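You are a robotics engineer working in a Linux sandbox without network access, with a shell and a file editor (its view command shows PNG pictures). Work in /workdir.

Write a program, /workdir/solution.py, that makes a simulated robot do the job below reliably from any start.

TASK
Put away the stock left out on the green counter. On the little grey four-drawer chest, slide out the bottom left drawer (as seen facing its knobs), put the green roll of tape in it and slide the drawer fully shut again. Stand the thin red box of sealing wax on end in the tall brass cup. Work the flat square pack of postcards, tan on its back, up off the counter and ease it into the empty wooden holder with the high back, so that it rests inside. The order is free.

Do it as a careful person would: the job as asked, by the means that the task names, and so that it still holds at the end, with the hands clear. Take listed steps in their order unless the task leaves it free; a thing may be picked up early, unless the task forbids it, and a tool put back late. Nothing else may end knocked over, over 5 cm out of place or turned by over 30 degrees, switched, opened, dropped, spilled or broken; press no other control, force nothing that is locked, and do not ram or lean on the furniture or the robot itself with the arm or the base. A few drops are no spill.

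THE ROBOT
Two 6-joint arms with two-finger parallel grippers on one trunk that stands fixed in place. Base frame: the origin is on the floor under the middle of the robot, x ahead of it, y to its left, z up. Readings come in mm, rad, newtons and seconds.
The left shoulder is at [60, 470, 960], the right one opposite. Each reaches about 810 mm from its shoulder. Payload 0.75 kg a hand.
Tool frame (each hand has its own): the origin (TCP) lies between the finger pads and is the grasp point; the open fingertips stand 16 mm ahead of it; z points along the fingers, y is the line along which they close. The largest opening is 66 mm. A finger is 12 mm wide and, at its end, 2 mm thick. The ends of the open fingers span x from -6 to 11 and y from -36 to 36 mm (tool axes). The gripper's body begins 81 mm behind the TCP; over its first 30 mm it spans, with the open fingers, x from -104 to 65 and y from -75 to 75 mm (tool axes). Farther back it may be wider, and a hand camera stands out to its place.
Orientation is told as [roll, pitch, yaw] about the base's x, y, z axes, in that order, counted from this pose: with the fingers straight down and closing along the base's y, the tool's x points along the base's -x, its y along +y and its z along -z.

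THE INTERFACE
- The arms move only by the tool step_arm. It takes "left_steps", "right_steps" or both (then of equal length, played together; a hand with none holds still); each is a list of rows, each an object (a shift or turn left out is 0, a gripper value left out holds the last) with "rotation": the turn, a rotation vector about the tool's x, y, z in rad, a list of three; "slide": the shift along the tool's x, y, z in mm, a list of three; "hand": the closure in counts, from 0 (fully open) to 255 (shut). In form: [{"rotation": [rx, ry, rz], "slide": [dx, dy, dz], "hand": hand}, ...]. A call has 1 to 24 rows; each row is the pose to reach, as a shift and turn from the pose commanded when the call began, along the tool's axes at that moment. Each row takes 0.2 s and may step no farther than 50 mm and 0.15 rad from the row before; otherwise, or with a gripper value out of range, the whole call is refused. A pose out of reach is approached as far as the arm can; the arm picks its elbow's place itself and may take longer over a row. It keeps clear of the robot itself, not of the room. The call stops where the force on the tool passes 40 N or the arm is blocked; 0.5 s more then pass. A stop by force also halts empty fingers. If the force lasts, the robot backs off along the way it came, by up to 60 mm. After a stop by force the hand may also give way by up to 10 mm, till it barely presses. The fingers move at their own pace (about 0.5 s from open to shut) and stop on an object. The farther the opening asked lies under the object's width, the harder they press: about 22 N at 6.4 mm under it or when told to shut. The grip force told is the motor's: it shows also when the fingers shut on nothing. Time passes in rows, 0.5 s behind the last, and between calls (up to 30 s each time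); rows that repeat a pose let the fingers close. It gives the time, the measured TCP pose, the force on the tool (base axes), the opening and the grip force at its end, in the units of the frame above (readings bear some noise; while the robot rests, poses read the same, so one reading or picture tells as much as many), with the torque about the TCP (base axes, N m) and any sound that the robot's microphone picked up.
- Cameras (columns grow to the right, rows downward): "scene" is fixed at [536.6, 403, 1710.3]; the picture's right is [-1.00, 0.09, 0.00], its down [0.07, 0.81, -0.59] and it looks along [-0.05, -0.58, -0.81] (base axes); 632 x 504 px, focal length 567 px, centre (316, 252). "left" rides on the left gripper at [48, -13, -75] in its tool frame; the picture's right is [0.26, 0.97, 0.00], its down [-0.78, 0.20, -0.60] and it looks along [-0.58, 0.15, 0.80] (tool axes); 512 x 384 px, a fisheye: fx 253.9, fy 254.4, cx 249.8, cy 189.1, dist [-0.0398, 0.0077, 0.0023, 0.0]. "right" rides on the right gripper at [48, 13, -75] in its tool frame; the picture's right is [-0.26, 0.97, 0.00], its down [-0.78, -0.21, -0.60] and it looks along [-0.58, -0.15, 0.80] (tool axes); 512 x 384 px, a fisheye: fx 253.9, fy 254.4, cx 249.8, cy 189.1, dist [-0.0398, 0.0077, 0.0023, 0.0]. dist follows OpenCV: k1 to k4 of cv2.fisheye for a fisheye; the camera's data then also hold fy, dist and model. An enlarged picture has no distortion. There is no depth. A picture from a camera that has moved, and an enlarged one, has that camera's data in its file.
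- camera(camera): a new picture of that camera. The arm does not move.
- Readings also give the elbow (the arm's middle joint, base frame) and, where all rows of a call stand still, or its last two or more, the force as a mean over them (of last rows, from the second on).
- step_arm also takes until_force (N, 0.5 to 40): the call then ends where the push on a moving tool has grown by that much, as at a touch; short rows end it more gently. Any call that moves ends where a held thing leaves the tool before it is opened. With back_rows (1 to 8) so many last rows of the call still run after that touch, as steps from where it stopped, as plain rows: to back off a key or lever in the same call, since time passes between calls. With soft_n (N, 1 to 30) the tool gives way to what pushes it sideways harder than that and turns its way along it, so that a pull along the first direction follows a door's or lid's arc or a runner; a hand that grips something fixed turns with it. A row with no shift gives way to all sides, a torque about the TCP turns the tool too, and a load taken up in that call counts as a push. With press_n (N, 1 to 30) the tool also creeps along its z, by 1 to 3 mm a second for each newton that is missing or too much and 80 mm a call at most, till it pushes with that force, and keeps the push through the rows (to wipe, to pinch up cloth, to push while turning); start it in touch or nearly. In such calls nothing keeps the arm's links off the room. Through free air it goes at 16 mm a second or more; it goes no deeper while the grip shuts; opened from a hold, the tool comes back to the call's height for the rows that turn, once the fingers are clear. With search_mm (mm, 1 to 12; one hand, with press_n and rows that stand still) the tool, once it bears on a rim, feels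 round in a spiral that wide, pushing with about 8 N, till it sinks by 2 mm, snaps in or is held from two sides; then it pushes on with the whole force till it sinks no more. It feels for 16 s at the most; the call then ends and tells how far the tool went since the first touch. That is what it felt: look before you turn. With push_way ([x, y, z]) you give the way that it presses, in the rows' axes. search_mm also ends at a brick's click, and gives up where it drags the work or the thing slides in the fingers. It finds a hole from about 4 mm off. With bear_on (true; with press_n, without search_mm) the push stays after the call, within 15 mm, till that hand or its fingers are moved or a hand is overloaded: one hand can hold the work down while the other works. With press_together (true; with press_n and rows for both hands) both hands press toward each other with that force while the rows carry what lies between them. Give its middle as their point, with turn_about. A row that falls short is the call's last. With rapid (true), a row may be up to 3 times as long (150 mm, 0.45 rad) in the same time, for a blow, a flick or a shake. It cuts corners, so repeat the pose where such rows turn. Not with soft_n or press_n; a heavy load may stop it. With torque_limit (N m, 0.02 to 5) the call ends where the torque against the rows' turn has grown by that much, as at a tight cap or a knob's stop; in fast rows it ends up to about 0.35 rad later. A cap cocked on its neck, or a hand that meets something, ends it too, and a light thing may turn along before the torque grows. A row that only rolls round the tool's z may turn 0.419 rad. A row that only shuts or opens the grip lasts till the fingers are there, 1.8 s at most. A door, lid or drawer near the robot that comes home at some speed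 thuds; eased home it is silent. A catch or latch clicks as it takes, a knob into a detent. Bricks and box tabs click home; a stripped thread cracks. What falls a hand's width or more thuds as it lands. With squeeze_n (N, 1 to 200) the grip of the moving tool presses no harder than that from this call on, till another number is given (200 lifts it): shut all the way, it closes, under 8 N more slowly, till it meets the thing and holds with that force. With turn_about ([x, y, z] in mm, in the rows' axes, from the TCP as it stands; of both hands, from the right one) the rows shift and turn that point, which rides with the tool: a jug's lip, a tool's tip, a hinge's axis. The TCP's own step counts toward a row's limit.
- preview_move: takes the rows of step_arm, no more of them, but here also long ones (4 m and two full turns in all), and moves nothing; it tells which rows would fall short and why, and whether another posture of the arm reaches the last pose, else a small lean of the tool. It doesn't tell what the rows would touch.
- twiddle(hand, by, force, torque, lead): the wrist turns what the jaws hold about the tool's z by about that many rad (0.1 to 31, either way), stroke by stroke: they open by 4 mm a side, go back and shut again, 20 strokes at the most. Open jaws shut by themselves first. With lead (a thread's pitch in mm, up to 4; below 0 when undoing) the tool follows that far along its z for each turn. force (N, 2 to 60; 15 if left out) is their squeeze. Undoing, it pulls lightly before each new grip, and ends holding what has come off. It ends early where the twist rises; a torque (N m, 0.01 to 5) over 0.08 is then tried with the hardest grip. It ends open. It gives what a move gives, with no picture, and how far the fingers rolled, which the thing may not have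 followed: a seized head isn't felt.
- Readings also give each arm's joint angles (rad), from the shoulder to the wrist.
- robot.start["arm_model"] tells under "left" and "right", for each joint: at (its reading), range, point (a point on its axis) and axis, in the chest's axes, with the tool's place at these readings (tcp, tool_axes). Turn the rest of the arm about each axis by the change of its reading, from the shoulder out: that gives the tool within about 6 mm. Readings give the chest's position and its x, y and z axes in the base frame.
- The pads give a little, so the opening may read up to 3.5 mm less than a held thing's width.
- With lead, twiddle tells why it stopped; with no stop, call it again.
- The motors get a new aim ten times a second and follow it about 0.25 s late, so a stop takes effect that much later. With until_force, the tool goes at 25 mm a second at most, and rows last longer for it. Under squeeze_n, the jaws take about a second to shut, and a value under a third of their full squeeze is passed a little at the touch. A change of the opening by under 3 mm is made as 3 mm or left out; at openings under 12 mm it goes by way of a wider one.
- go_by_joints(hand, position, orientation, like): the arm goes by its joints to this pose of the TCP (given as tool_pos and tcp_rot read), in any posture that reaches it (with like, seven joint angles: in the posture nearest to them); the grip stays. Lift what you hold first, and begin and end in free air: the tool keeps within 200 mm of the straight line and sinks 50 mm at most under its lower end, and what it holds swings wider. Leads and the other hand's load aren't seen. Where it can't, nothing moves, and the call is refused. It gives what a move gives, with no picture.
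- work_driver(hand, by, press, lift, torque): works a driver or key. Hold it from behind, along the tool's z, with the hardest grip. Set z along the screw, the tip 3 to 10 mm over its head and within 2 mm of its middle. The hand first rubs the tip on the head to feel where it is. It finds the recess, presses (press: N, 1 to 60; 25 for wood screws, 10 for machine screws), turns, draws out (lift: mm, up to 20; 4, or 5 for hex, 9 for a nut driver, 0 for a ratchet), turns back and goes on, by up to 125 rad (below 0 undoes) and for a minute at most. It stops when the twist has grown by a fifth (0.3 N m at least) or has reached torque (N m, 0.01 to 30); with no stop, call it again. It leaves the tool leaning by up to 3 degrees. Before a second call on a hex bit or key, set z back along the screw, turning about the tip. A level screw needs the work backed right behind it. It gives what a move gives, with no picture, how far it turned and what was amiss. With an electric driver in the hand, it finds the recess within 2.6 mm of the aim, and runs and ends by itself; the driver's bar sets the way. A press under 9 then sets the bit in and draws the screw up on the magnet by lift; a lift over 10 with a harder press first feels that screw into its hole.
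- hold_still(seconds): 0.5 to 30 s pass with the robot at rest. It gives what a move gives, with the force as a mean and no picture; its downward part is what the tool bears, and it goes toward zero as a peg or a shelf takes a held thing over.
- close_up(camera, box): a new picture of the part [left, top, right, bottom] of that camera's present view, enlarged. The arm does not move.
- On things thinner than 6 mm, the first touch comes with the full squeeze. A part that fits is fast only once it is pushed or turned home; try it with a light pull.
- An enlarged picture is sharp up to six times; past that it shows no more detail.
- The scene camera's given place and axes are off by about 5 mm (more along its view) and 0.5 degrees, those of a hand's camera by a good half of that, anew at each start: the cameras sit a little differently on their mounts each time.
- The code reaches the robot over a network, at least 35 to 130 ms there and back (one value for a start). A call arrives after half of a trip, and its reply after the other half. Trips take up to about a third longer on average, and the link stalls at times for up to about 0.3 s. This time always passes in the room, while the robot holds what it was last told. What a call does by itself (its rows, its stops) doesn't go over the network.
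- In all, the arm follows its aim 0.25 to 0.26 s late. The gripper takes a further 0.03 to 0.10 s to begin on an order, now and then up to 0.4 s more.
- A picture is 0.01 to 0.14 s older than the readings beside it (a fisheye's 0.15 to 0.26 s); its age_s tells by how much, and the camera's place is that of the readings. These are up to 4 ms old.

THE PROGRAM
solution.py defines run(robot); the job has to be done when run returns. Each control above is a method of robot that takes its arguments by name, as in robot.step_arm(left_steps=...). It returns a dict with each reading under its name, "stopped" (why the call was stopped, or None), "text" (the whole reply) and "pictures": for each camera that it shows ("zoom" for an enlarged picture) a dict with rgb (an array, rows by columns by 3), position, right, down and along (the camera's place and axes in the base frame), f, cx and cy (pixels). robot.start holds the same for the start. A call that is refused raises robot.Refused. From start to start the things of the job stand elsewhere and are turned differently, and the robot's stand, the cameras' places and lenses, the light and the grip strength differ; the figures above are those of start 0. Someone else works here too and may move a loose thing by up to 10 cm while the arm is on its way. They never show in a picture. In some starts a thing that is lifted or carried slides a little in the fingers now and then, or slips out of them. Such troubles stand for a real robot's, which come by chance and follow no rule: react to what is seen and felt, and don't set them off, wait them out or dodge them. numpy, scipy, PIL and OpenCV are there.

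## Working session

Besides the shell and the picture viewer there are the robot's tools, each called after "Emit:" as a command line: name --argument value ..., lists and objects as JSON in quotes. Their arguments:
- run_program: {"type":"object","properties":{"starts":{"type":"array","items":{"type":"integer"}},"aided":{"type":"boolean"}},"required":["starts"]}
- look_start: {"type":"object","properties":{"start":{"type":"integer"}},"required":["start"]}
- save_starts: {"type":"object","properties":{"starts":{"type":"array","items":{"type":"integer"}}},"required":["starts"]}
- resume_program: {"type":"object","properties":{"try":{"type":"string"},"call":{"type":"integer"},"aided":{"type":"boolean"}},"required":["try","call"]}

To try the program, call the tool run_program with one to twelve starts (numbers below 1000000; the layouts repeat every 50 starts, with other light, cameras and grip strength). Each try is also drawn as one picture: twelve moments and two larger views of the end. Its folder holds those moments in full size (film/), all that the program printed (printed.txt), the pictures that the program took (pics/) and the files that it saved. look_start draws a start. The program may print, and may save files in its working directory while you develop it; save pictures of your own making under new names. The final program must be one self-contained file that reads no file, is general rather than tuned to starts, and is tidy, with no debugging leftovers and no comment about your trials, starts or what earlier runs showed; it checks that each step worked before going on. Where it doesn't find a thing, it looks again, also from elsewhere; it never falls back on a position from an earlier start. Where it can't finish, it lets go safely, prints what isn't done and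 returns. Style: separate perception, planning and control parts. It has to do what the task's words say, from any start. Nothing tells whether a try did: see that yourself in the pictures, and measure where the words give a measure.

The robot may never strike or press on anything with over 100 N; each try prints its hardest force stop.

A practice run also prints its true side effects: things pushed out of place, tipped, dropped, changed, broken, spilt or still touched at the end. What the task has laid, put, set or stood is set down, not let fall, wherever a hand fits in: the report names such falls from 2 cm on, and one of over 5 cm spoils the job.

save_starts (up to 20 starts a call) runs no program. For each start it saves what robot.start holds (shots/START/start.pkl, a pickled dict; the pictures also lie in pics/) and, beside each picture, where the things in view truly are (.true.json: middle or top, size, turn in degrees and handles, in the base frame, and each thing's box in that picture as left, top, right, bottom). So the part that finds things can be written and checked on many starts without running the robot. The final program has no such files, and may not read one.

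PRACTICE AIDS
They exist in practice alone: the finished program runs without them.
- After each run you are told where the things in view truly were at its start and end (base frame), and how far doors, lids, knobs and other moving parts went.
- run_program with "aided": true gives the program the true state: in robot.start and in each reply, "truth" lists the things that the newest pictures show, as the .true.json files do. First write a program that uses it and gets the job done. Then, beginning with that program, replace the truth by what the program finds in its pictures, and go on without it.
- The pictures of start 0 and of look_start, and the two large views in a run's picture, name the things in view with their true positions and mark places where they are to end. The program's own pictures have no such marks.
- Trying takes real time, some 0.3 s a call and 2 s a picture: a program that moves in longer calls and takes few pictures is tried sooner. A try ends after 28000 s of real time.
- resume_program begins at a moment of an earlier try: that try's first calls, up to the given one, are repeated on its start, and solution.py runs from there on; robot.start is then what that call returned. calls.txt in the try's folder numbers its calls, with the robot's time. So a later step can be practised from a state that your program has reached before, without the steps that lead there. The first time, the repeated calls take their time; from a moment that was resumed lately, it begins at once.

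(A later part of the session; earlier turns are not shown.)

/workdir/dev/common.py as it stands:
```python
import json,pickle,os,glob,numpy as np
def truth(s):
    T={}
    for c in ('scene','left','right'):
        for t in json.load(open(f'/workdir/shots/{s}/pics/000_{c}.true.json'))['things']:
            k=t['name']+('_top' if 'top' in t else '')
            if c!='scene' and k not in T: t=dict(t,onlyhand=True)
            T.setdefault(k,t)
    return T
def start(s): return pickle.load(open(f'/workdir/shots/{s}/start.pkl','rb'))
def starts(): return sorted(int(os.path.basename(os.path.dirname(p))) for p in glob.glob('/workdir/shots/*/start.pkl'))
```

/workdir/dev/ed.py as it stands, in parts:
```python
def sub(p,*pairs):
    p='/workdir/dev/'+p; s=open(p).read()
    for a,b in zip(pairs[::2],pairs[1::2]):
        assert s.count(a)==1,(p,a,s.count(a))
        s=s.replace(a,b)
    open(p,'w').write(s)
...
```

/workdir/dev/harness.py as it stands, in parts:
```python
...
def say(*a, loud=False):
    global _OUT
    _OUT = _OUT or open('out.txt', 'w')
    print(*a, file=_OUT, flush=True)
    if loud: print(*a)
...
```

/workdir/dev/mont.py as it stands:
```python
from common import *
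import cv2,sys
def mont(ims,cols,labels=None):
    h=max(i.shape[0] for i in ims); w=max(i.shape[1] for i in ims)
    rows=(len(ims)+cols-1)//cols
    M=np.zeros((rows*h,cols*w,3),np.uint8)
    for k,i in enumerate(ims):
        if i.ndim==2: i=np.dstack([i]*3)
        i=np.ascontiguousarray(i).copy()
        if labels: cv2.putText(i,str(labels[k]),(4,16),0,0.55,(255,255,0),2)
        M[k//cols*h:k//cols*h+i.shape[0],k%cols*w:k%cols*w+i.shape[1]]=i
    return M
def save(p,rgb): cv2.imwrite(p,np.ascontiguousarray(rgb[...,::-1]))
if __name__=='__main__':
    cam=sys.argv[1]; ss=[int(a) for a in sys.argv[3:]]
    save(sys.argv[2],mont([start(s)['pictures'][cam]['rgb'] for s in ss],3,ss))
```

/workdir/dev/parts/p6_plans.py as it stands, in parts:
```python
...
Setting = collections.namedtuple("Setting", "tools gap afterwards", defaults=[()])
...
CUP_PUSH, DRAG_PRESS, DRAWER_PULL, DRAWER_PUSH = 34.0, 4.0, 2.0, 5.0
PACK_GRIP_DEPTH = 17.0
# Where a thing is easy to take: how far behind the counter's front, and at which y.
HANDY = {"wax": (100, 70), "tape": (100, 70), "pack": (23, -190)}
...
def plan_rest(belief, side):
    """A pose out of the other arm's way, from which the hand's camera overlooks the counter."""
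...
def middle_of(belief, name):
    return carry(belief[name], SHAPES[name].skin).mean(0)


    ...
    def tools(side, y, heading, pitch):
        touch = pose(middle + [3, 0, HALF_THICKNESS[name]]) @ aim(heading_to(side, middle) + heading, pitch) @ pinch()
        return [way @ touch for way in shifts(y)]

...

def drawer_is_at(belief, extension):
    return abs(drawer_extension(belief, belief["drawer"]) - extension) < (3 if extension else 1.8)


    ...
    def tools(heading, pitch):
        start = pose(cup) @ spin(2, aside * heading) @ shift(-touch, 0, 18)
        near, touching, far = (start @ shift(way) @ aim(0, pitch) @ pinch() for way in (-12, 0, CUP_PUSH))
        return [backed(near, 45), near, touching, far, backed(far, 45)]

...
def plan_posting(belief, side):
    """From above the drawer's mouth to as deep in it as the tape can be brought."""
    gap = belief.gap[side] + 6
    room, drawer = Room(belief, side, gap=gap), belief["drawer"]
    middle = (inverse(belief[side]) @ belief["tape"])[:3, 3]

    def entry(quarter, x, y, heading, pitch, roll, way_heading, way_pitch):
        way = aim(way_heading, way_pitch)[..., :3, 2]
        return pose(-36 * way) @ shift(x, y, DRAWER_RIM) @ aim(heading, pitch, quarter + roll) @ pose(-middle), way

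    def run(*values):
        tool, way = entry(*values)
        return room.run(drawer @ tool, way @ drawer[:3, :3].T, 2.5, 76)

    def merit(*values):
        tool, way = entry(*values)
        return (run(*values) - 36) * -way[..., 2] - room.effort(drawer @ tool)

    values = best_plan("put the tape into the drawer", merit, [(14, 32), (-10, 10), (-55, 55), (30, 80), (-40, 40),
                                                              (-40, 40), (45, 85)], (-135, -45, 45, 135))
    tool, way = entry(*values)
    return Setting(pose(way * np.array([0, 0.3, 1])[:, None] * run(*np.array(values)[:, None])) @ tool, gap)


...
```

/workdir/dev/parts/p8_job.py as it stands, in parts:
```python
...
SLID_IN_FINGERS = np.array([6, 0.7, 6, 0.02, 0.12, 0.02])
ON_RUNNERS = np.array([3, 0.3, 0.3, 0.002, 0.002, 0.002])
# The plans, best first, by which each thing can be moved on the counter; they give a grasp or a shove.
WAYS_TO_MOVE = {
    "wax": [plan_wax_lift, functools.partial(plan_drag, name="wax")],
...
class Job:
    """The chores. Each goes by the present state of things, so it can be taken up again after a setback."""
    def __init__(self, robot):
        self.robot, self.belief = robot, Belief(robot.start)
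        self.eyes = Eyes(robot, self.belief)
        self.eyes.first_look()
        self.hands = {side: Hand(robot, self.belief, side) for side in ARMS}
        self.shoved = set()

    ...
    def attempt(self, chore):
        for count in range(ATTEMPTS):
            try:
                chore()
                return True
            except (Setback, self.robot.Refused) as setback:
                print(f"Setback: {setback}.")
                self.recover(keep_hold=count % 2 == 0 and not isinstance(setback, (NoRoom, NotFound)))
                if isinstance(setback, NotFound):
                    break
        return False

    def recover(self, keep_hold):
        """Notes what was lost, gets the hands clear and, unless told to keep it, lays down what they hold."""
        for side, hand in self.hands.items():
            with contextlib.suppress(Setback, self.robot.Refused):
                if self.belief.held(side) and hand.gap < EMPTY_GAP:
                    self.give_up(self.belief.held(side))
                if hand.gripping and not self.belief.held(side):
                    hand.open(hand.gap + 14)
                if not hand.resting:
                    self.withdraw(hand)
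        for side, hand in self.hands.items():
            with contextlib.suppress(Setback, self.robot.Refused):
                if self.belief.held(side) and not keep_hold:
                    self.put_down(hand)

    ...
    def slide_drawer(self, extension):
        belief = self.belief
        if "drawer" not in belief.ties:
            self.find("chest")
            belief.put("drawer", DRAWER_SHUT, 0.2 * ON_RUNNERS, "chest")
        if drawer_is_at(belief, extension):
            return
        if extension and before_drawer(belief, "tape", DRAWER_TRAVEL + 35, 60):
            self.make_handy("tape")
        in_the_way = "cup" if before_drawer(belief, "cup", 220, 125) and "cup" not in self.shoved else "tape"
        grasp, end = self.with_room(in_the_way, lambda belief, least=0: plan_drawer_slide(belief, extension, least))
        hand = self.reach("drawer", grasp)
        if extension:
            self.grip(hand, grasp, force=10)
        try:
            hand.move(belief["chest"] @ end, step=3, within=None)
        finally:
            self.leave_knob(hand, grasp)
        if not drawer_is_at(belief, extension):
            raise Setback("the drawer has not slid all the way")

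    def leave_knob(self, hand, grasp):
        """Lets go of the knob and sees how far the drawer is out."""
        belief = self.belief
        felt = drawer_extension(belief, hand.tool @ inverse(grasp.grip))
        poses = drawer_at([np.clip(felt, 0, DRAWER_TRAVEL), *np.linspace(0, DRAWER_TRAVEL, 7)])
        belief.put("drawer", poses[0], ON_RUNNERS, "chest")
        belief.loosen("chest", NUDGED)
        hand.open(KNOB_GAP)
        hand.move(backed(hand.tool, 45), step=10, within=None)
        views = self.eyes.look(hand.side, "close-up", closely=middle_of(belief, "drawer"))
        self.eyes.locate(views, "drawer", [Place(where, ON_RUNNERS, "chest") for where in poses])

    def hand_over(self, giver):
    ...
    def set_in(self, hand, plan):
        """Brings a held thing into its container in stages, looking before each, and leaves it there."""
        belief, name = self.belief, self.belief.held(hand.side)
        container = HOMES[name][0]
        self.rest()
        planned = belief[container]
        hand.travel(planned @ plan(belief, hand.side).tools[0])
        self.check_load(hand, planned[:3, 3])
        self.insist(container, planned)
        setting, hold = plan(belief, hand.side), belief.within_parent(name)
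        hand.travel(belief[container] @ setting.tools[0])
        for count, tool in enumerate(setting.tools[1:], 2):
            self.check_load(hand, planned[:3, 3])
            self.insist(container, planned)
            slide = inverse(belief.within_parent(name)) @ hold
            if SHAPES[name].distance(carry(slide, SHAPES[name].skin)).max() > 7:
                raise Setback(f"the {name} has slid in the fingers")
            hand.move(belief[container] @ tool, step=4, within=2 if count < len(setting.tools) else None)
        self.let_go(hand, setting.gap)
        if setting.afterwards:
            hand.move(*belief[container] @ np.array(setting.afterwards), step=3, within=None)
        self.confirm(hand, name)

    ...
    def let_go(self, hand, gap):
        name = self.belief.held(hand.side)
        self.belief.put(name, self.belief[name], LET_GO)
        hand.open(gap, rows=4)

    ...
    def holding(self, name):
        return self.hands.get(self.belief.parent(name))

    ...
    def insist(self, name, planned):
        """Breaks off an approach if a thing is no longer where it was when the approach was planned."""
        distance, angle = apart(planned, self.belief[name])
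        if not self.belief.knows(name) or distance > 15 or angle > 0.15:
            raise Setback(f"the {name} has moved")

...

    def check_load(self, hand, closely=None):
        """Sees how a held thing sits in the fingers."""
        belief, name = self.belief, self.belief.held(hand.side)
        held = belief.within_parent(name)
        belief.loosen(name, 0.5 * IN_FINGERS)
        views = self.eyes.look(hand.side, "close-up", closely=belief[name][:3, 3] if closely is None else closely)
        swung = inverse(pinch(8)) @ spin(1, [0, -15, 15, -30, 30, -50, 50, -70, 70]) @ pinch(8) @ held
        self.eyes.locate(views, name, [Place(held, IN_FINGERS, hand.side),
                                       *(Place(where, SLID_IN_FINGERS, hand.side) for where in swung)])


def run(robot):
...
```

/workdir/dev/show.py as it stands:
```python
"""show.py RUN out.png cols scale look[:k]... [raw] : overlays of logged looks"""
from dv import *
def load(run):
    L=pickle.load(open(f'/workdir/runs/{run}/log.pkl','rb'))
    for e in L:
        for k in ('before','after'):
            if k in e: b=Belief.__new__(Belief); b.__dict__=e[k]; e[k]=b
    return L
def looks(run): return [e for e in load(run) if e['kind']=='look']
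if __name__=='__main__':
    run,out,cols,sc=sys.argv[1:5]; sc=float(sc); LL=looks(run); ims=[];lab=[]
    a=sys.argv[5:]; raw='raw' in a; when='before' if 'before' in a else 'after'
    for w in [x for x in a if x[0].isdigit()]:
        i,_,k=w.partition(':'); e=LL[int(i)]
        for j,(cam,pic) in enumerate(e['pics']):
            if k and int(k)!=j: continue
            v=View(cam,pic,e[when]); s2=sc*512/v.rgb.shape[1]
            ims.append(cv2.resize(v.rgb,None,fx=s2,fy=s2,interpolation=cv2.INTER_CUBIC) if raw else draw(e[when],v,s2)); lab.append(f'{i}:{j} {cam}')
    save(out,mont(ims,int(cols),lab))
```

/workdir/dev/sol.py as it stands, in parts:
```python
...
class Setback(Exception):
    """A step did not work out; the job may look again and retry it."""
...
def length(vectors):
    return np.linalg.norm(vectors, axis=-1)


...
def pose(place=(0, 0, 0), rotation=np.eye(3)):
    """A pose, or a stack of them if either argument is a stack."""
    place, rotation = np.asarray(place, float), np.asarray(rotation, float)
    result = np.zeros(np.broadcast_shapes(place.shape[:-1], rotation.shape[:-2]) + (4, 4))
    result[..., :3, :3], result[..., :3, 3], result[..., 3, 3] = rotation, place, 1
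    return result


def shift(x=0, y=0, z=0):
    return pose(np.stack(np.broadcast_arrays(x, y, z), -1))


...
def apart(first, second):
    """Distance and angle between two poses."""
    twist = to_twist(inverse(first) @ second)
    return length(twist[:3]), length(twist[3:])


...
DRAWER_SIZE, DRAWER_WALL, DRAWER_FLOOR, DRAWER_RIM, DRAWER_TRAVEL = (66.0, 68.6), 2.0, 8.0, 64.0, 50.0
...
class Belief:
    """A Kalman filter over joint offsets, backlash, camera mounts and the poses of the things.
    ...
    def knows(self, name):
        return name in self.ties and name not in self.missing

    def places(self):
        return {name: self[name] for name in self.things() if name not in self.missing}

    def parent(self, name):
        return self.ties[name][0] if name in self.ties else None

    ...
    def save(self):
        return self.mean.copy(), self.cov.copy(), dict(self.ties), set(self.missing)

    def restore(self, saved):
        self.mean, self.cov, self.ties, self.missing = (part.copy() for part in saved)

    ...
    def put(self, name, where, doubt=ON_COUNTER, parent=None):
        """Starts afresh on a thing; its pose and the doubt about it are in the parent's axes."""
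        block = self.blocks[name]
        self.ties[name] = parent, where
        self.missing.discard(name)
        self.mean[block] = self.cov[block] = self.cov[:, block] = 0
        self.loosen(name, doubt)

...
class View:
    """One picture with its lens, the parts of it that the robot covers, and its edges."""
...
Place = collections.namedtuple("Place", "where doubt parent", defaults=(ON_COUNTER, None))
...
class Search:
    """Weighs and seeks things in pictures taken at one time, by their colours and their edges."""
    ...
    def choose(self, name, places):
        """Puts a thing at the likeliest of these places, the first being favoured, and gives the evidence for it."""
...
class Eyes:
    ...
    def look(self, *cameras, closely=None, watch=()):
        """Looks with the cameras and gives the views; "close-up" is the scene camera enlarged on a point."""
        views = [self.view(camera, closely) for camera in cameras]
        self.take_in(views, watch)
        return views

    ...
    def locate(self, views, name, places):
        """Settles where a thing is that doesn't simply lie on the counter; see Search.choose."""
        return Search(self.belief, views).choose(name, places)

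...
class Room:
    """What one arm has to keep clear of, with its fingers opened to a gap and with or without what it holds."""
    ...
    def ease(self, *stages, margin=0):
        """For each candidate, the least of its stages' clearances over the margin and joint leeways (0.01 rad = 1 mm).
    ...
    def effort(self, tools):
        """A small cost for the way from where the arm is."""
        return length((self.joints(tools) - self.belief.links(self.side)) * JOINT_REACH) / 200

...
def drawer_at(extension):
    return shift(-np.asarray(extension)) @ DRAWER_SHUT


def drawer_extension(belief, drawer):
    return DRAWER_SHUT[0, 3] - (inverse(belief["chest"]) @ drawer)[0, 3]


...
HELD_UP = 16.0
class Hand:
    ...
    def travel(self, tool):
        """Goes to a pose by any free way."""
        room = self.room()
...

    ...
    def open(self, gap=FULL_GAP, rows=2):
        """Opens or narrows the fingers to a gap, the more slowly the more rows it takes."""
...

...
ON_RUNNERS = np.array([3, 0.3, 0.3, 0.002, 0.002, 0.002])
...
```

```bash
cd /workdir/dev; cat > /tmp/r2.py <<'E'
import re,glob,collections,numpy as np
D=collections.defaultdict(list)
for f in sorted(glob.glob('/workdir/runs/02[4-9]_*/out.txt')):
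    L=open(f).read().split('\n'); cur=None
    for i,l in enumerate(L):
        m=re.match(r'PLAN (put the tape into|stand the wax|stand the pack|put the \w+ down)',l)
        if m: cur=m.group(1)
        if l.startswith('== let_go'):
            m=re.search(r'err \[([^\]]*)\]',L[i-1])
            if m: D[cur].append((round(float(np.linalg.norm([float(x) for x in m.group(1).split()])),1),f.split('/')[3]))
for k,v in D.items(): print(k,len(v),np.median([x[0] for x in v]),sorted(v)[-8:])
E
python3 /tmp/r2.py; sed -n '/def choose/,/^class Eyes/p' parts/p4*.py; grep -n "DRAWER_TRAVEL\|DRAWER_SHUT\|DRAWER_RIM" parts/p[1-4]*.py; cat dv.py | head -30
```

```text
stand the wax 39 1.1 [(1.5, '029_start1116'), (1.7, '024_start1012'), (1.7, '028_start335'), (1.8, '024_start1041'), (1.8, '025_start317'), (2.2, '028_start323'), (2.4, '025_start300'), (3.1, '026_start331')]
put the tape into 42 1.95 [(3.1, '024_start1041'), (3.3, '025_start305'), (3.4, '028_start323'), (5.1, '026_start323'), (8.9, '029_start1105'), (9.2, '029_start1105'), (10.8, '029_start1105'), (34.7, '029_start1105')]
stand the pack 39 1.6 [(2.1, '025_start329'), (2.7, '029_start1121'), (2.8, '028_start317'), (3.0, '026_start318'), (3.1, '029_start1116'), (3.3, '028_start304'), (3.4, '024_start1000'), (3.5, '025_start341')]
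put the wax down 8 1.0 [(0.5, '026_start309'), (0.6, '028_start318'), (0.7, '029_start1118'), (1.0, '028_start335'), (1.0, '029_start1113'), (1.1, '026_start318'), (1.3, '024_start1041'), (1.3, '025_start300')]
put the pack down 1 2.1 [(2.1, '026_start309')]
put the tape down 1 2.2 [(2.2, '029_start1105')]
    def choose(self, name, places):
        """Puts a thing at the likeliest of these places, the first being favoured, and gives the evidence for it."""
        before, outcomes = self.belief.save(), []
        for place in places:
            self.belief.restore(before)
            self.belief.put(name, *place)
            for view in self.views:
                best_fit(self.belief, view, [name])
            outcomes.append((self.evidence(name, by_colour=False) - 0.08 * bool(outcomes), self.belief.save()))
            if outcomes[0][0] > AMPLE_EVIDENCE / 2:
                break
        evidence, after = max(outcomes, key=lambda outcome: outcome[0])
        self.belief.restore(after)
        return evidence

    def seek(self, name, tumbled):
        """The best evidence for any resting place of a thing, and that place."""
        places = self._on_counter(name, POSTURES[name][:None if tumbled else 1], ON_COUNTER)
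        if tumbled and self.belief.knows(HOMES[name][0]):
            places += [place for view in self.views for place in self._berths(view, name)]
        return self._likeliest(name, places)

    def seek_propped(self, name):
        """Like seek, for a thing that lies askew on another; that is rare, so it counts less."""
        postures = [(shift(z=-carry(turned, SHAPES[name].skin)[:, 2].min()) @ turned, range(0, 360, 8))
                    for turned in PROPPED[name]]
        evidence, place = self._likeliest(name, self._on_counter(name, postures, ASKEW))
        return evidence - ENOUGH_EVIDENCE, place

    def _likeliest(self, name, places):
        """Places far from where the thing was last count less."""
        belief, outcomes = self.belief, [(0.0, None)]
        last = belief[name][:3, 3] if name in belief.ties else None
        for evidence, place in (self.weigh(name, place) for place in places):
            point = (belief[place.parent] @ place.where if place.parent else place.where)[:3, 3]
            outcomes.append((evidence - 0.15 * (last is not None and length((point - last)[:2]) > NEARBY), place))
        return max(outcomes, key=lambda outcome: outcome[0])

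    def _on_counter(self, name, postures, doubt):
        return [Place(where, doubt) for view in self.views if self.tones[view] is not None
                for posture in postures for where in self._candidates(view, name, *posture)]

    def _berths(self, view, name, count=3):
        view.pose = self.belief[view.camera + " camera"]
        container = HOMES[name][0]
        frame = self.belief[container]
        walls = {part: self.belief[part] for part in (container, self.belief.parent(container)) if part}
        if not view.shows(carry(frame, SHAPES[container].skin)).any():
            return []
        scores = []
        for where in berths(name):
            points, ways = own_outline(view, SHAPES[name], frame @ where)
            seen = view.shows(points) & uncovered(view, points, walls, name)
            match = view.edge_match(view.project(points), view.normals(points, ways), 2.5 / view.pixel_size(frame[:3, 3]))
            scores.append(match[seen].sum() / (seen.sum() + 0.2 * len(seen)))
        return [Place(berths(name)[best], LET_GO, container) for best in np.argsort(scores)[::-1][:count]]

    def _candidates(self, view, name, posture, yaws, count=3):
        view.pose = self.belief[view.camera + " camera"]
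        spots = carry(self.belief["counter"], np.stack(grid(np.arange(0, 520, 4), np.arange(60, 940, 4), [0]), -1))
        hidden = view.blind.copy()
        others = {other: where for other, where in self.belief.places().items() if other != name}
        for other, where in others.items():
            if other != "counter":
                hidden |= view.silhouette(SHAPES[other], where)
        coloured = self.coloured(view, name) & ~hidden
        probes = posture[:3, 3] + np.array([[-18, 0, 0], [0, 0, 0], [18, 0, 0]]) if name == "tape" else \
            carry(posture, SHAPES[name].paint.mean(0, keepdims=True))
        spots = spots[view.lookup(coloured, view.project(spots[:, None] + probes)).any(1)]
        for other, where in others.items():
            spots = spots[SHAPES[other].distance(carry(inverse(where), spots + 15 * Z)) > 6]
        found = [entry for yaw in yaws
                 for entry in self._score(view, SHAPES[name], spin(2, yaw) @ posture, spots, coloured, hidden)]
        chosen = []
        for _, where in sorted(found, key=lambda entry: -entry[0]):
            if len(chosen) < count and all(max(np.array(apart(where, other)) / (15, 0.3)) > 1 for other in chosen):
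                chosen.append(where)
        return chosen

    @staticmethod
    def _score(view, shape, posture, spots, coloured, hidden):
        """The best spot for a posture, and its score, in each part of the counter that has the thing's colour."""
        pixels = view.project(spots[:, None] + carry(posture, shape.paint))
        share = view.lookup(coloured, pixels).mean(1) / np.maximum(1 - view.lookup(hidden, pixels).mean(1), 0.4)
        spots, share = spots[share > 0.65], share[share > 0.65]
        tiles = spots[:, 0] // 80 * 1000 + spots[:, 1] // 80
        for tile in np.unique(tiles):
            group = spots[tiles == tile]
            middle = group.mean(0)
            points, ways = own_outline(view, shape, pose(middle) @ posture, spacing=7)
            match = view.edge_match(view.project(points + (group - middle)[:, None]), view.normals(points, ways),
                                    3.5 / view.pixel_size(middle))
            scores = match.mean(1) + 0.2 * share[tiles == tile]
            yield scores.max(), pose(group[scores.argmax()]) @ posture


class Eyes:
parts/p2_models.py:234:DRAWER_SIZE, DRAWER_WALL, DRAWER_FLOOR, DRAWER_RIM, DRAWER_TRAVEL = (66.0, 68.6), 2.0, 8.0, 64.0, 50.0
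parts/p2_models.py:235:DRAWER_SHUT = shift(CHEST_FRONT, 38, 0)
parts/p2_models.py:265:    (x, y), wall, low, high = DRAWER_SIZE, DRAWER_WALL, DRAWER_FLOOR - 3, DRAWER_RIM
"""offline helpers"""
import sys,time,pickle; sys.path.insert(0,'/workdir/dev')
from sol import *
from common import truth,start,starts
from mont import mont,save
np.set_printoptions(precision=2,suppress=True,linewidth=170)
NAMES={'chest':('small drawer chest',90,0),'holder':('postcard box',0,0),'pack':('postcard pack',90,3.5),'wax':('sealing wax box',0,23),'cup':('brass cup',0,0),'tape':('washi tape roll',0,7.5)}
def true_poses(tr):
    P={}
    for k,(n,a,z) in NAMES.items():
        t=tr.get(n) or tr.get(n+'_top')
        if t: c=t.get('centre',t.get('top')); P[k]=shift(c[0],c[1],860+z)@spin(2,t['yaw']+a)
    if 'chest' not in P and 'pack' in P: P['chest']=shift(*(P['pack'][:3,3]+[288,139,-3.5]).round(-1))
    c=P['chest'][:3,3]; P['counter']=shift(c[0]-320,c[1]-560,860); return P
def draw(belief,view,sc=1,names=None):
    im=cv2.resize(view.rgb,None,fx=sc,fy=sc,interpolation=cv2.INTER_CUBIC)
    names=names or belief.things()+([view.camera] if view.camera in ARMS else [])
    for p in sightings(belief,view,names):
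        for u in (view.project(p.points)+.5)*sc-.5: cv2.circle(im,tuple(np.round(u).astype(int).tolist()),1,(255,255,0) if p.name in belief.missing else (255,0,255),-1)
    for c in cv2.findContours(view.blind.astype(np.uint8),cv2.RETR_LIST,cv2.CHAIN_APPROX_SIMPLE)[0]: cv2.polylines(im,[((c+.5)*sc).astype(np.int32)],True,(0,160,255),1)
    return im
def boxes(im,view,shape,where,sc=1,col=(255,255,0)):
    for lo,hi in shape.boxes:
        for a,b in Shape().block(lo,hi).lines:
            u=view.project(carry(where,np.linspace(a,b,12)))
            if np.abs(u).max()<3000: cv2.polylines(im,[np.round((u+.5)*sc-.5).astype(np.int32)],False,col,1)
    a=np.linspace(0,6.283,40)
    for m,ri,r,z0,z1 in shape.tubes:
        for z in (z0,z1):
            u=view.project(carry(where,np.c_[m[0]+r*np.cos(a),m[1]+r*np.sin(a),z+0*a]))
```

```bash
cd /workdir/dev; cat > /tmp/r3.py <<'E'
from dv import *
from show import *
import glob,copy,time
for run in sorted(glob.glob('/workdir/runs/02[89]_*')):
    run=run.split('/')[-1]; out=[]
    for e in looks(run):
        b=e['after']
        if e['fn']=='locate' and e['args'][0][0]=='tape' and b.parent('tape')=='right' and b.knows('drawer') and length(b['tape'][:3,3]-b['drawer'][:3,3])<110:
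            b=copy.deepcopy(b); vs=[View(c,p,b) for c,p in e['pics']]
            was=drawer_extension(b,b['drawer'])
            ev=Search(b,vs).choose('drawer',[Place(w,ON_RUNNERS,'chest') for w in drawer_at([was,*np.linspace(0,DRAWER_TRAVEL,7)])])
            out.append(f"{e['i']}:{was:.1f}>{drawer_extension(b,b['drawer']):.1f}({ev:.2f})")
    print(run,*out,flush=True)
E
./py /tmp/r3.py
```

```text
028_start304 42:50.0>49.7(0.50) 44:50.0>49.7(0.49) 46:50.0>49.7(0.42)
028_start314 40:50.4>50.5(0.35) 42:50.4>49.7(0.27) 44:50.4>49.1(0.26) 46:50.3>49.0(0.26)
028_start317 42:49.8>49.6(0.08) 44:49.8>49.6(0.10) 46:49.7>49.1(0.12)
028_start318 58:47.3>47.3(0.39) 60:47.5>48.2(0.35) 62:47.6>48.3(0.33)
028_start323 43:50.0>50.2(0.30) 45:50.0>49.8(0.23) 47:50.0>50.3(0.29)
028_start326 42:49.3>49.3(0.25) 44:49.3>49.2(0.21) 46:49.3>49.3(0.17)
028_start329 42:49.2>49.1(0.24) 44:49.2>49.1(0.24) 46:49.2>49.2(0.21)
028_start335 48:50.0>48.6(0.28) 50:49.9>49.0(0.25) 52:49.9>49.1(0.18) 54:49.8>48.7(0.20)
029_start1102 40:50.2>50.3(0.35) 42:50.1>48.5(0.30) 44:49.9>48.6(0.34) 46:49.7>48.0(0.37)
029_start1105 47:49.4>34.5(0.26) 49:49.4>33.6(0.28) 51:49.4>22.7(0.22) 61:49.5>-0.6(0.00) 63:49.4>-0.7(0.15) 65:49.4>-0.6(0.19) 67:49.4>-0.5(0.10) 74:49.4>-1.0(-0.05) 76:49.4>-0.8(0.05) 78:49.4>-0.9(-0.01) 80:49.4>-1.1(0.02) 94:49.5>-0.1(0.04) 109:49.2>-1.6(0.02) 111:49.2>-1.4(0.09) 113:49.2>-1.5(0.00) 115:49.2>-0.5(0.06) 157:48.1>47.8(0.38) 159:48.0>47.6(0.39) 161:48.0>47.9(0.32)
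029_start1109 40:50.0>49.7(0.26) 42:49.9>49.6(0.25) 44:49.9>49.4(0.22) 46:49.9>49.7(0.22)
029_start1110 42:49.9>49.9(0.33) 44:49.9>49.2(0.25) 46:49.8>49.8(0.35)
029_start1113 52:50.0>49.9(0.18) 54:50.0>49.9(0.20) 56:50.0>49.7(0.23)
029_start1116 45:50.0>49.6(0.25) 47:50.0>49.9(0.29) 49:50.0>49.9(0.31)
029_start1117 42:49.8>49.9(0.29) 44:49.7>49.6(0.28) 46:49.7>49.6(0.26) 48:49.7>49.4(0.20)
029_start1118 50:48.1>48.0(0.31) 52:48.0>47.5(0.23) 54:48.0>47.4(0.23)
029_start1121 43:49.7>49.4(0.34) 45:49.6>49.2(0.36) 47:49.6>49.2(0.33)
029_start1127 40:49.9>49.3(0.11) 42:49.8>49.6(0.55) 44:49.7>49.8(0.26) 46:49.7>49.8(0.23)
```

```bash
cd /workdir/dev; cat > /tmp/e.py <<'E'
from ed import *
sub('parts/p6_plans.py',
'''    """From above the drawer's mouth to as deep in it as the tape can be brought."""
    gap = belief.gap[side] + 6
    room, drawer = Room(belief, side, gap=gap), belief["drawer"]
''','''    """From well above the drawer's mouth to as deep in it as the tape can be brought."""
    gap, aloft = belief.gap[side] + 6, shift(-12, 0, 28)
    room, drawer = Room(belief, side, gap=gap), belief["drawer"]
''',
'''        return (run(*values) - 36) * -way[..., 2] - room.effort(drawer @ tool)
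''','''        cramped = np.maximum(10 - room.ease(drawer @ aloft @ tool), 0)
        return (run(*values) - 36) * -way[..., 2] - cramped - room.effort(drawer @ tool)
''',
'''    return Setting(pose(way * np.array([0, 0.3, 1])[:, None] * run(*np.array(values)[:, None])) @ tool, gap)
''','''    depth = run(*np.array(values)[:, None])[0]
    return Setting([aloft @ tool, *(pose(way * part * depth) @ tool for part in (0, 0.3, 1))], gap)
''',
'''def drawer_is_at(belief, extension):
''','''def drawer_places(likeliest):
    return [Place(where, ON_RUNNERS, "chest") for where in drawer_at([likeliest, *np.linspace(0, DRAWER_TRAVEL, 7)])]


def drawer_is_at(belief, extension):
''',
'''PACK_GRIP_DEPTH = 17.0
''','''ON_RUNNERS = np.array([3, 0.3, 0.3, 0.002, 0.002, 0.002])
PACK_GRIP_DEPTH = 17.0
''')
sub('parts/p8_job.py',
'''ON_RUNNERS = np.array([3, 0.3, 0.3, 0.002, 0.002, 0.002])
''','',
'''        if drawer_is_at(belief, extension):
            return
        if extension and''','''        if drawer_is_at(belief, extension):
            return
        if holder := self.holding("tape"):
            holder.travel(plan_rest(belief, holder.side))
        if extension and''',
'''        poses = drawer_at([np.clip(felt, 0, DRAWER_TRAVEL), *np.linspace(0, DRAWER_TRAVEL, 7)])
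        belief.put("drawer", poses[0], ON_RUNNERS, "chest")
''','''        places = drawer_places(np.clip(felt, 0, DRAWER_TRAVEL))
        belief.put("drawer", *places[0])
''',
'''        views = self.eyes.look(hand.side, "close-up", closely=middle_of(belief, "drawer"))
        self.eyes.locate(views, "drawer", [Place(where, ON_RUNNERS, "chest") for where in poses])
''','''        self.eyes.locate(self.eyes.look(hand.side, "close-up", closely=middle_of(belief, "drawer")), "drawer", places)
''',
'''        self.check_load(hand, planned[:3, 3])
        self.insist(container, planned)
        setting, hold''','''        self.check_way_in(hand, container, planned)
        setting, hold''',
'''            self.check_load(hand, planned[:3, 3])
            self.insist(container, planned)
            slide =''','''            self.check_way_in(hand, container, planned)
            slide =''',
'''        self.let_go(hand, setting.gap)
''','''        if apart(hand.tool, belief[container] @ setting.tools[-1])[0] > HELD_UP:
            raise Setback(f"the {name} does not go into the {container}")
        self.let_go(hand, setting.gap)
''',
'''    def check_load(self, hand, closely=None):
        """Sees how a held thing sits in the fingers."""
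''','''    def check_way_in(self, hand, container, planned):
        """Sees how a held thing sits, and that its container is still where it was planned for, and open."""
        belief, views = self.belief, self.check_load(hand, planned[:3, 3])
        if container == "drawer":
            before, extension = belief.save(), drawer_extension(belief, belief["drawer"])
            self.eyes.locate(views, "drawer", drawer_places(extension))
            if drawer_extension(belief, belief["drawer"]) < extension - 4:
                raise Setback("the drawer has been pushed in")
            belief.restore(before)
        self.insist(container, planned)

    def check_load(self, hand, closely=None):
        """Sees how a held thing sits in the fingers, and gives the views."""
''',
'''                                       *(Place(where, SLID_IN_FINGERS, hand.side) for where in swung)])
''','''                                       *(Place(where, SLID_IN_FINGERS, hand.side) for where in swung)])
        return views
''')
E
ls parts; ./py /tmp/e.py; cat drop.py; cat pl.py | head -70; grep -n "LinAlg\|linalg" parts/*.py
```

```text
p1_geometry.py
p2_models.py
p3_perception.py
p4_search.py
p5_planning.py
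p6_plans.py
p7_control.py
p8_job.py
# ---- dev only: lets each carried thing fall once
_DROP = {}
_call0 = Hand._call
def _dropping(s, rows, **o):
    if not _DROP:
        rng = np.random.default_rng(int(abs(s.robot.start['left_tool_pos'][0]) * 977 + abs(s.robot.start['right_tool_pos'][1]) * 131))
        _DROP.update(wax=int(rng.integers(8, 32)), tape=int(rng.integers(3, 48)), pack=int(rng.integers(8, 32)))
        say('DROPS', _DROP)
    name = s.belief.held(s.side)
    if name and 'slide' in rows[0] and _DROP[name] > 0 and not s.belief.held(OTHER[s.side]) and s.gap < 50 and s.reply[s.side + '_grip_force'] > 8:
        if _DROP[name] <= len(rows):
            k, _DROP[name] = _DROP[name], 0
            _call0(s, rows[:k], **o)
            gap = s.gap
            s.open(gap + 8); s.shut(); s._anchor()
            say('DROPPED', name, 'at', s.belief[name][:3, 3])
            raise Slipped('test drop')
        _DROP[name] -= len(rows)
    return _call0(s, rows, **o)
Hand._call = _dropping
"""pl.py wax|pack|tape|drag starts... : offline plans on true layouts"""
from dv import *
import sol
REP=[]
_bp=sol.best_plan
def bp(what,merit,bounds,*ch,**kw):
    t0=time.time()
    try: v=_bp(what,merit,bounds,*ch,**kw)
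    except Setback: REP.append(f'FAIL({what})'); raise
    m=merit(*v[:len(ch)],*np.array(v[len(ch):])[:,None])[0]
    REP.append(f"{what.split()[0]}:{m:.0f} {[x if isinstance(x,str) else round(float(x)) for x in v if not isinstance(x,np.ndarray)]}".replace(', ',',').replace("'",'')); return v
sol.best_plan=bp
def rest(b,side): n=len(REP); b.motors[side]=ARMS[side].solve(plan_rest(b,side)); del REP[n:]
def world(s):
    b=Belief(start(s))
    for k,P in true_poses(truth(s)).items(): b.put(k,P)
    if not b.knows('cup'): b.put('cup',pickle.load(open(f'/workdir/dev/cache/{s}.pkl','rb'))['cup'])
    b.put('drawer',DRAWER_SHUT,[.3]*6,'chest')
    for side in ARMS: rest(b,side)
    REP.clear(); return b
def take(b,name,g,grip=None):
    grip=g.grip if grip is None else grip
    b.motors[g.side]=ARMS[g.side].solve(raised(b[name]@g.grip,40)); b.gap[g.side]=g.width; b.put(name,inverse(grip),[1]*6,g.side)
def relay(b,name,g):
    take(b,name,g); T=plan_put_down(b,g.side); b.put(name,T@inverse(g.grip)); rest(b,g.side)
def wax(b):
    try: g=plan_wax_grasp(b,GOOD_MERIT)
    except NoRoom:
        try: relay(b,'wax',plan_wax_lift(b))
        except NoRoom: pass
        g=plan_wax_grasp(b)
    take(b,'wax',g); plan_wax_setting(b,g.side)
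def pack(b):
    for k in ('wax','tape'): del b.ties[k]
    try: g,l,h=plan_pack_grasp(b,GOOD_MERIT)
    except NoRoom:
        try: side,_,T=plan_drag(b,'pack'); b.put('pack',T[-2]@inverse(T[2])@b['pack'])
        except NoRoom: pass
        g,l,h=plan_pack_grasp(b)
    take(b,'pack',g,h); plan_pack_setting(b,g.side)
def askew(b):
    import os
    P=b['pack']; th=float(os.environ.get('TH',40)); b.put('pack',shift(45,10)@P@spin(2,th)); pack(b)
def knob(b):
    try: plan_drawer_slide(b,50,GOOD_MERIT)
    except NoRoom:
        if before_drawer(b,'cup',220,125):
            side,_,T=plan_cup_push(b); M=T[-2]@inverse(T[2])
            for k in ('cup','wax'): b.put(k,M@b[k])
        plan_drawer_slide(b,50)
def tape(b):
    b.put('wax',b['cup']@shift(z=58)@spin(0,90)); knob(b); b.put('drawer',drawer_at(50),[.3]*6,'chest')
    try: g=plan_tape_grasp(b,GOOD_MERIT)
    except NoRoom:
        try: relay(b,'tape',plan_tape_grasp(b,any_arm=True))
        except NoRoom: pass
        g=plan_tape_grasp(b)
    take(b,'tape',g); T,g2=plan_handover(b,'left')
    b.motors['left']=ARMS['left'].solve(T); take(b,'tape',g2); rest(b,'left'); plan_posting(b,'right')
if __name__=='__main__':
  f=globals()[sys.argv[1]]
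  for s in [int(a) for a in sys.argv[2:]]:
    if s==46: continue
    try: b=world(s); f(b)
    except Setback: pass
    except KeyError as e: REP.append(f'no {e}')
    print(s,*REP,flush=True)
parts/p1_geometry.py:37:inverse = np.linalg.inv
parts/p1_geometry.py:41:    return np.linalg.norm(vectors, axis=-1)
parts/p3_perception.py:314:        self.support = np.sqrt(matches.mean() * max(np.linalg.eigvals(np.linalg.solve(spread, borne)).real.min(), 0))
parts/p3_perception.py:346:            step = np.linalg.solve(system, belief.cov @ pull + prior - belief.mean)
parts/p3_perception.py:350:    cov = np.linalg.solve(system, belief.cov)
parts/p3_perception.py:364:    variances, axes = np.linalg.eigh(belief.cov)
parts/p3_perception.py:366:    _, spreads, ways = np.linalg.svd(flow.reshape(-1, len(root)) @ root / np.sqrt(len(flow)), full_matrices=False)
parts/p4_search.py:107:            breadth = np.linalg.eigvalsh(np.cov(view.project(sighting.points).T))[0]
parts/p7_control.py:74:            change = np.linalg.pinv(effects * [1, 0, 0, 1, 1, 1], rcond=1e-3) @ error
```

```bash
cd /workdir/dev; cat > /tmp/e.py <<'E'
from ed import *
sub('parts/p8_job.py',
'''        self.robot, self.belief = robot, Belief(robot.start)
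''','''        self.belief, self.troubles = Belief(robot.start), (Setback, robot.Refused, np.linalg.LinAlgError)
''',
'''            except (Setback, self.robot.Refused) as setback:''','''            except self.troubles as setback:''')
p='parts/p8_job.py'; s=open(p).read().replace('contextlib.suppress(Setback, self.robot.Refused)','contextlib.suppress(*self.troubles)'); open(p,'w').write(s)
E
./py /tmp/e.py; grep -n "self.robot" parts/p8_job.py; sed -n 60,200p harness.py; cat > bump.py <<'E'
# ---- dev only: the drawer is pushed in behind the belief's back
_ho = Job.hand_over
def _hand_over(s, giver):
    taker = _ho(s, giver)
    if not getattr(s, '_bumped', 0):
        s._bumped = 1
        ext = [0, 22, 38][int(abs(s.eyes.robot.start['left_tool_pos'][0]) * 10) % 3]
        say('BUMP', ext)
        with contextlib.suppress(Setback): s.slide_drawer(ext)
        s.belief.put('drawer', drawer_at(50), 0.2 * ON_RUNNERS, 'chest')
    return taker
Job.hand_over = _hand_over
E
cat build.py; python3 build.py harness bump main; (./py pl.py tape 0 3 5 7 12 17 20 > /tmp/p1.txt & ./py pl.py tape 23 26 29 33 35 41 44 > /tmp/p2.txt; wait); cat /tmp/p1.txt /tmp/p2.txt
```

```text
    say(f'PLAN {what}: {m:.0f}', [x if isinstance(x, str) else round(float(x)) for x in v if not isinstance(x, np.ndarray)], f'{_tm.time() - t:.1f}s'); return v
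def _trace(cls, name):
    old = getattr(cls, name)
    def f(s, *a, **k):
        if name not in ('insist', 'holding', 'rest', 'awaits', 'open', 'attempt', 'work', 'withdraw', 'grip', 'take', 'check_load'): say(f'== {name}', *[x if isinstance(x, (str, int, float)) else getattr(x, 'side', '') for x in a], f'(call {s.robot.n})')
        r = old(s, *a, **k)
        if name == 'shut': say('   gap', s.gap)
        return r
    setattr(cls, name, f)
for _n in ('shut', 'open'): _trace(Hand, _n)
for _n in vars(Job).copy():
    if not _n.startswith('_') and callable(getattr(Job, _n)): _trace(Job, _n)
def _harness(fn):
    def run(robot):
        try: fn(_Rec(robot))
        except Exception as x: say(_tb.format_exc()); print('CRASH', repr(x))
        finally:
            for e in _LOG:
                for k in ('before', 'after'):
                    if k in e: e[k] = e[k].__dict__
            _pk.dump(_LOG, open('log.pkl', 'wb'))
    return run
import glob,sys
src=''.join(open(p).read() for p in sorted(glob.glob('/workdir/dev/parts/p*.py'))).rstrip()+'\n'
open('/workdir/dev/sol.py','w').write(src)
if len(sys.argv)>1:
    extra='' if sys.argv[1]=='final' else ''.join('\n\n'+open(f'/workdir/dev/{a}.py').read() for a in sys.argv[1:])
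    open('/workdir/solution.py','w').write(src+extra)
0 take:116 [right,0,33,0] take:111 [left,0,55] hand:129 [-90,0,134,-39,53,93,27,0] put:10 [135,28,-6,39,55,-10,7,56]
3 take:116 [right,0,33,0] take:111 [left,0,55] hand:129 [90,-1,132,84,56,104,27,-9] put:11 [135,28,-5,33,60,-8,-14,60]
5 take:116 [right,0,33,0] take:111 [left,0,55] hand:129 [90,0,133,10,55,101,25,0] put:11 [135,27,-7,34,60,-7,4,58]
7 take:116 [right,0,33,0] take:111 [left,0,55] hand:129 [-90,0,141,-34,56,90,25,12] put:13 [135,26,-7,36,57,-5,7,49]
12 take:116 [right,0,33,0] take:111 [left,0,56] hand:129 [90,0,137,-40,53,94,27,14] put:10 [135,27,-7,33,60,-9,-2,57]
17 take:116 [right,0,33,0] take:111 [left,0,55] hand:129 [90,0,136,-55,54,110,24,-22] put:11 [135,26,-6,36,60,-6,-2,57]
20 take:116 [right,0,33,0] take:111 [left,0,55] hand:128 [-90,2,137,-37,59,85,23,26] put:11 [135,29,-7,27,61,-5,-1,62]
23 take:116 [right,0,33,0] take:111 [left,0,55] hand:125 [90,0,129,-3,74,72,25,16] put:12 [-45,28,-7,40,57,0,-6,59]
26 take:116 [right,0,33,0] take:111 [left,0,55] hand:128 [-90,1,158,-66,59,83,26,11] put:12 [135,28,-5,34,61,-6,-17,62]
29 take:116 [right,0,33,0] take:111 [left,0,55] hand:125 [90,0,150,6,75,82,26,37] put:11 [135,28,-7,34,61,-8,-1,62]
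33 take:116 [right,0,33,0] take:111 [left,0,55] hand:123 [-90,-9,133,50,73,81,22,7] put:12 [135,28,-6,33,60,-8,-11,60]
35 take:116 [right,0,33,0] take:111 [left,0,55] hand:128 [-90,1,134,-83,57,93,27,7] put:11 [135,27,-7,37,59,-5,8,57]
41 take:116 [right,0,33,0] take:111 [left,0,55] hand:129 [-90,1,141,-21,55,106,26,10] put:11 [135,26,-3,38,59,-6,-20,54]
44 take:115 [left,0,33,0] take:111 [left,0,55] hand:126 [-90,-1,131,51,68,106,13,-19] put:11 [-45,31,-7,40,52,1,-1,52]
```

```bash
cd /workdir/dev; sed -i "s/f'(call {s.robot.n})')/f'(call {getattr(s, \"eyes\", s).robot.n})')/" harness.py; grep -n 'call {getattr' harness.py | cut -c1-80; python3 build.py harness bump main; python3 -c "import ast;ast.parse(open('/workdir/solution.py').read())"
```

```text
64:        if name not in ('insist', 'holding', 'rest', 'awaits', 'open', 'attem
```

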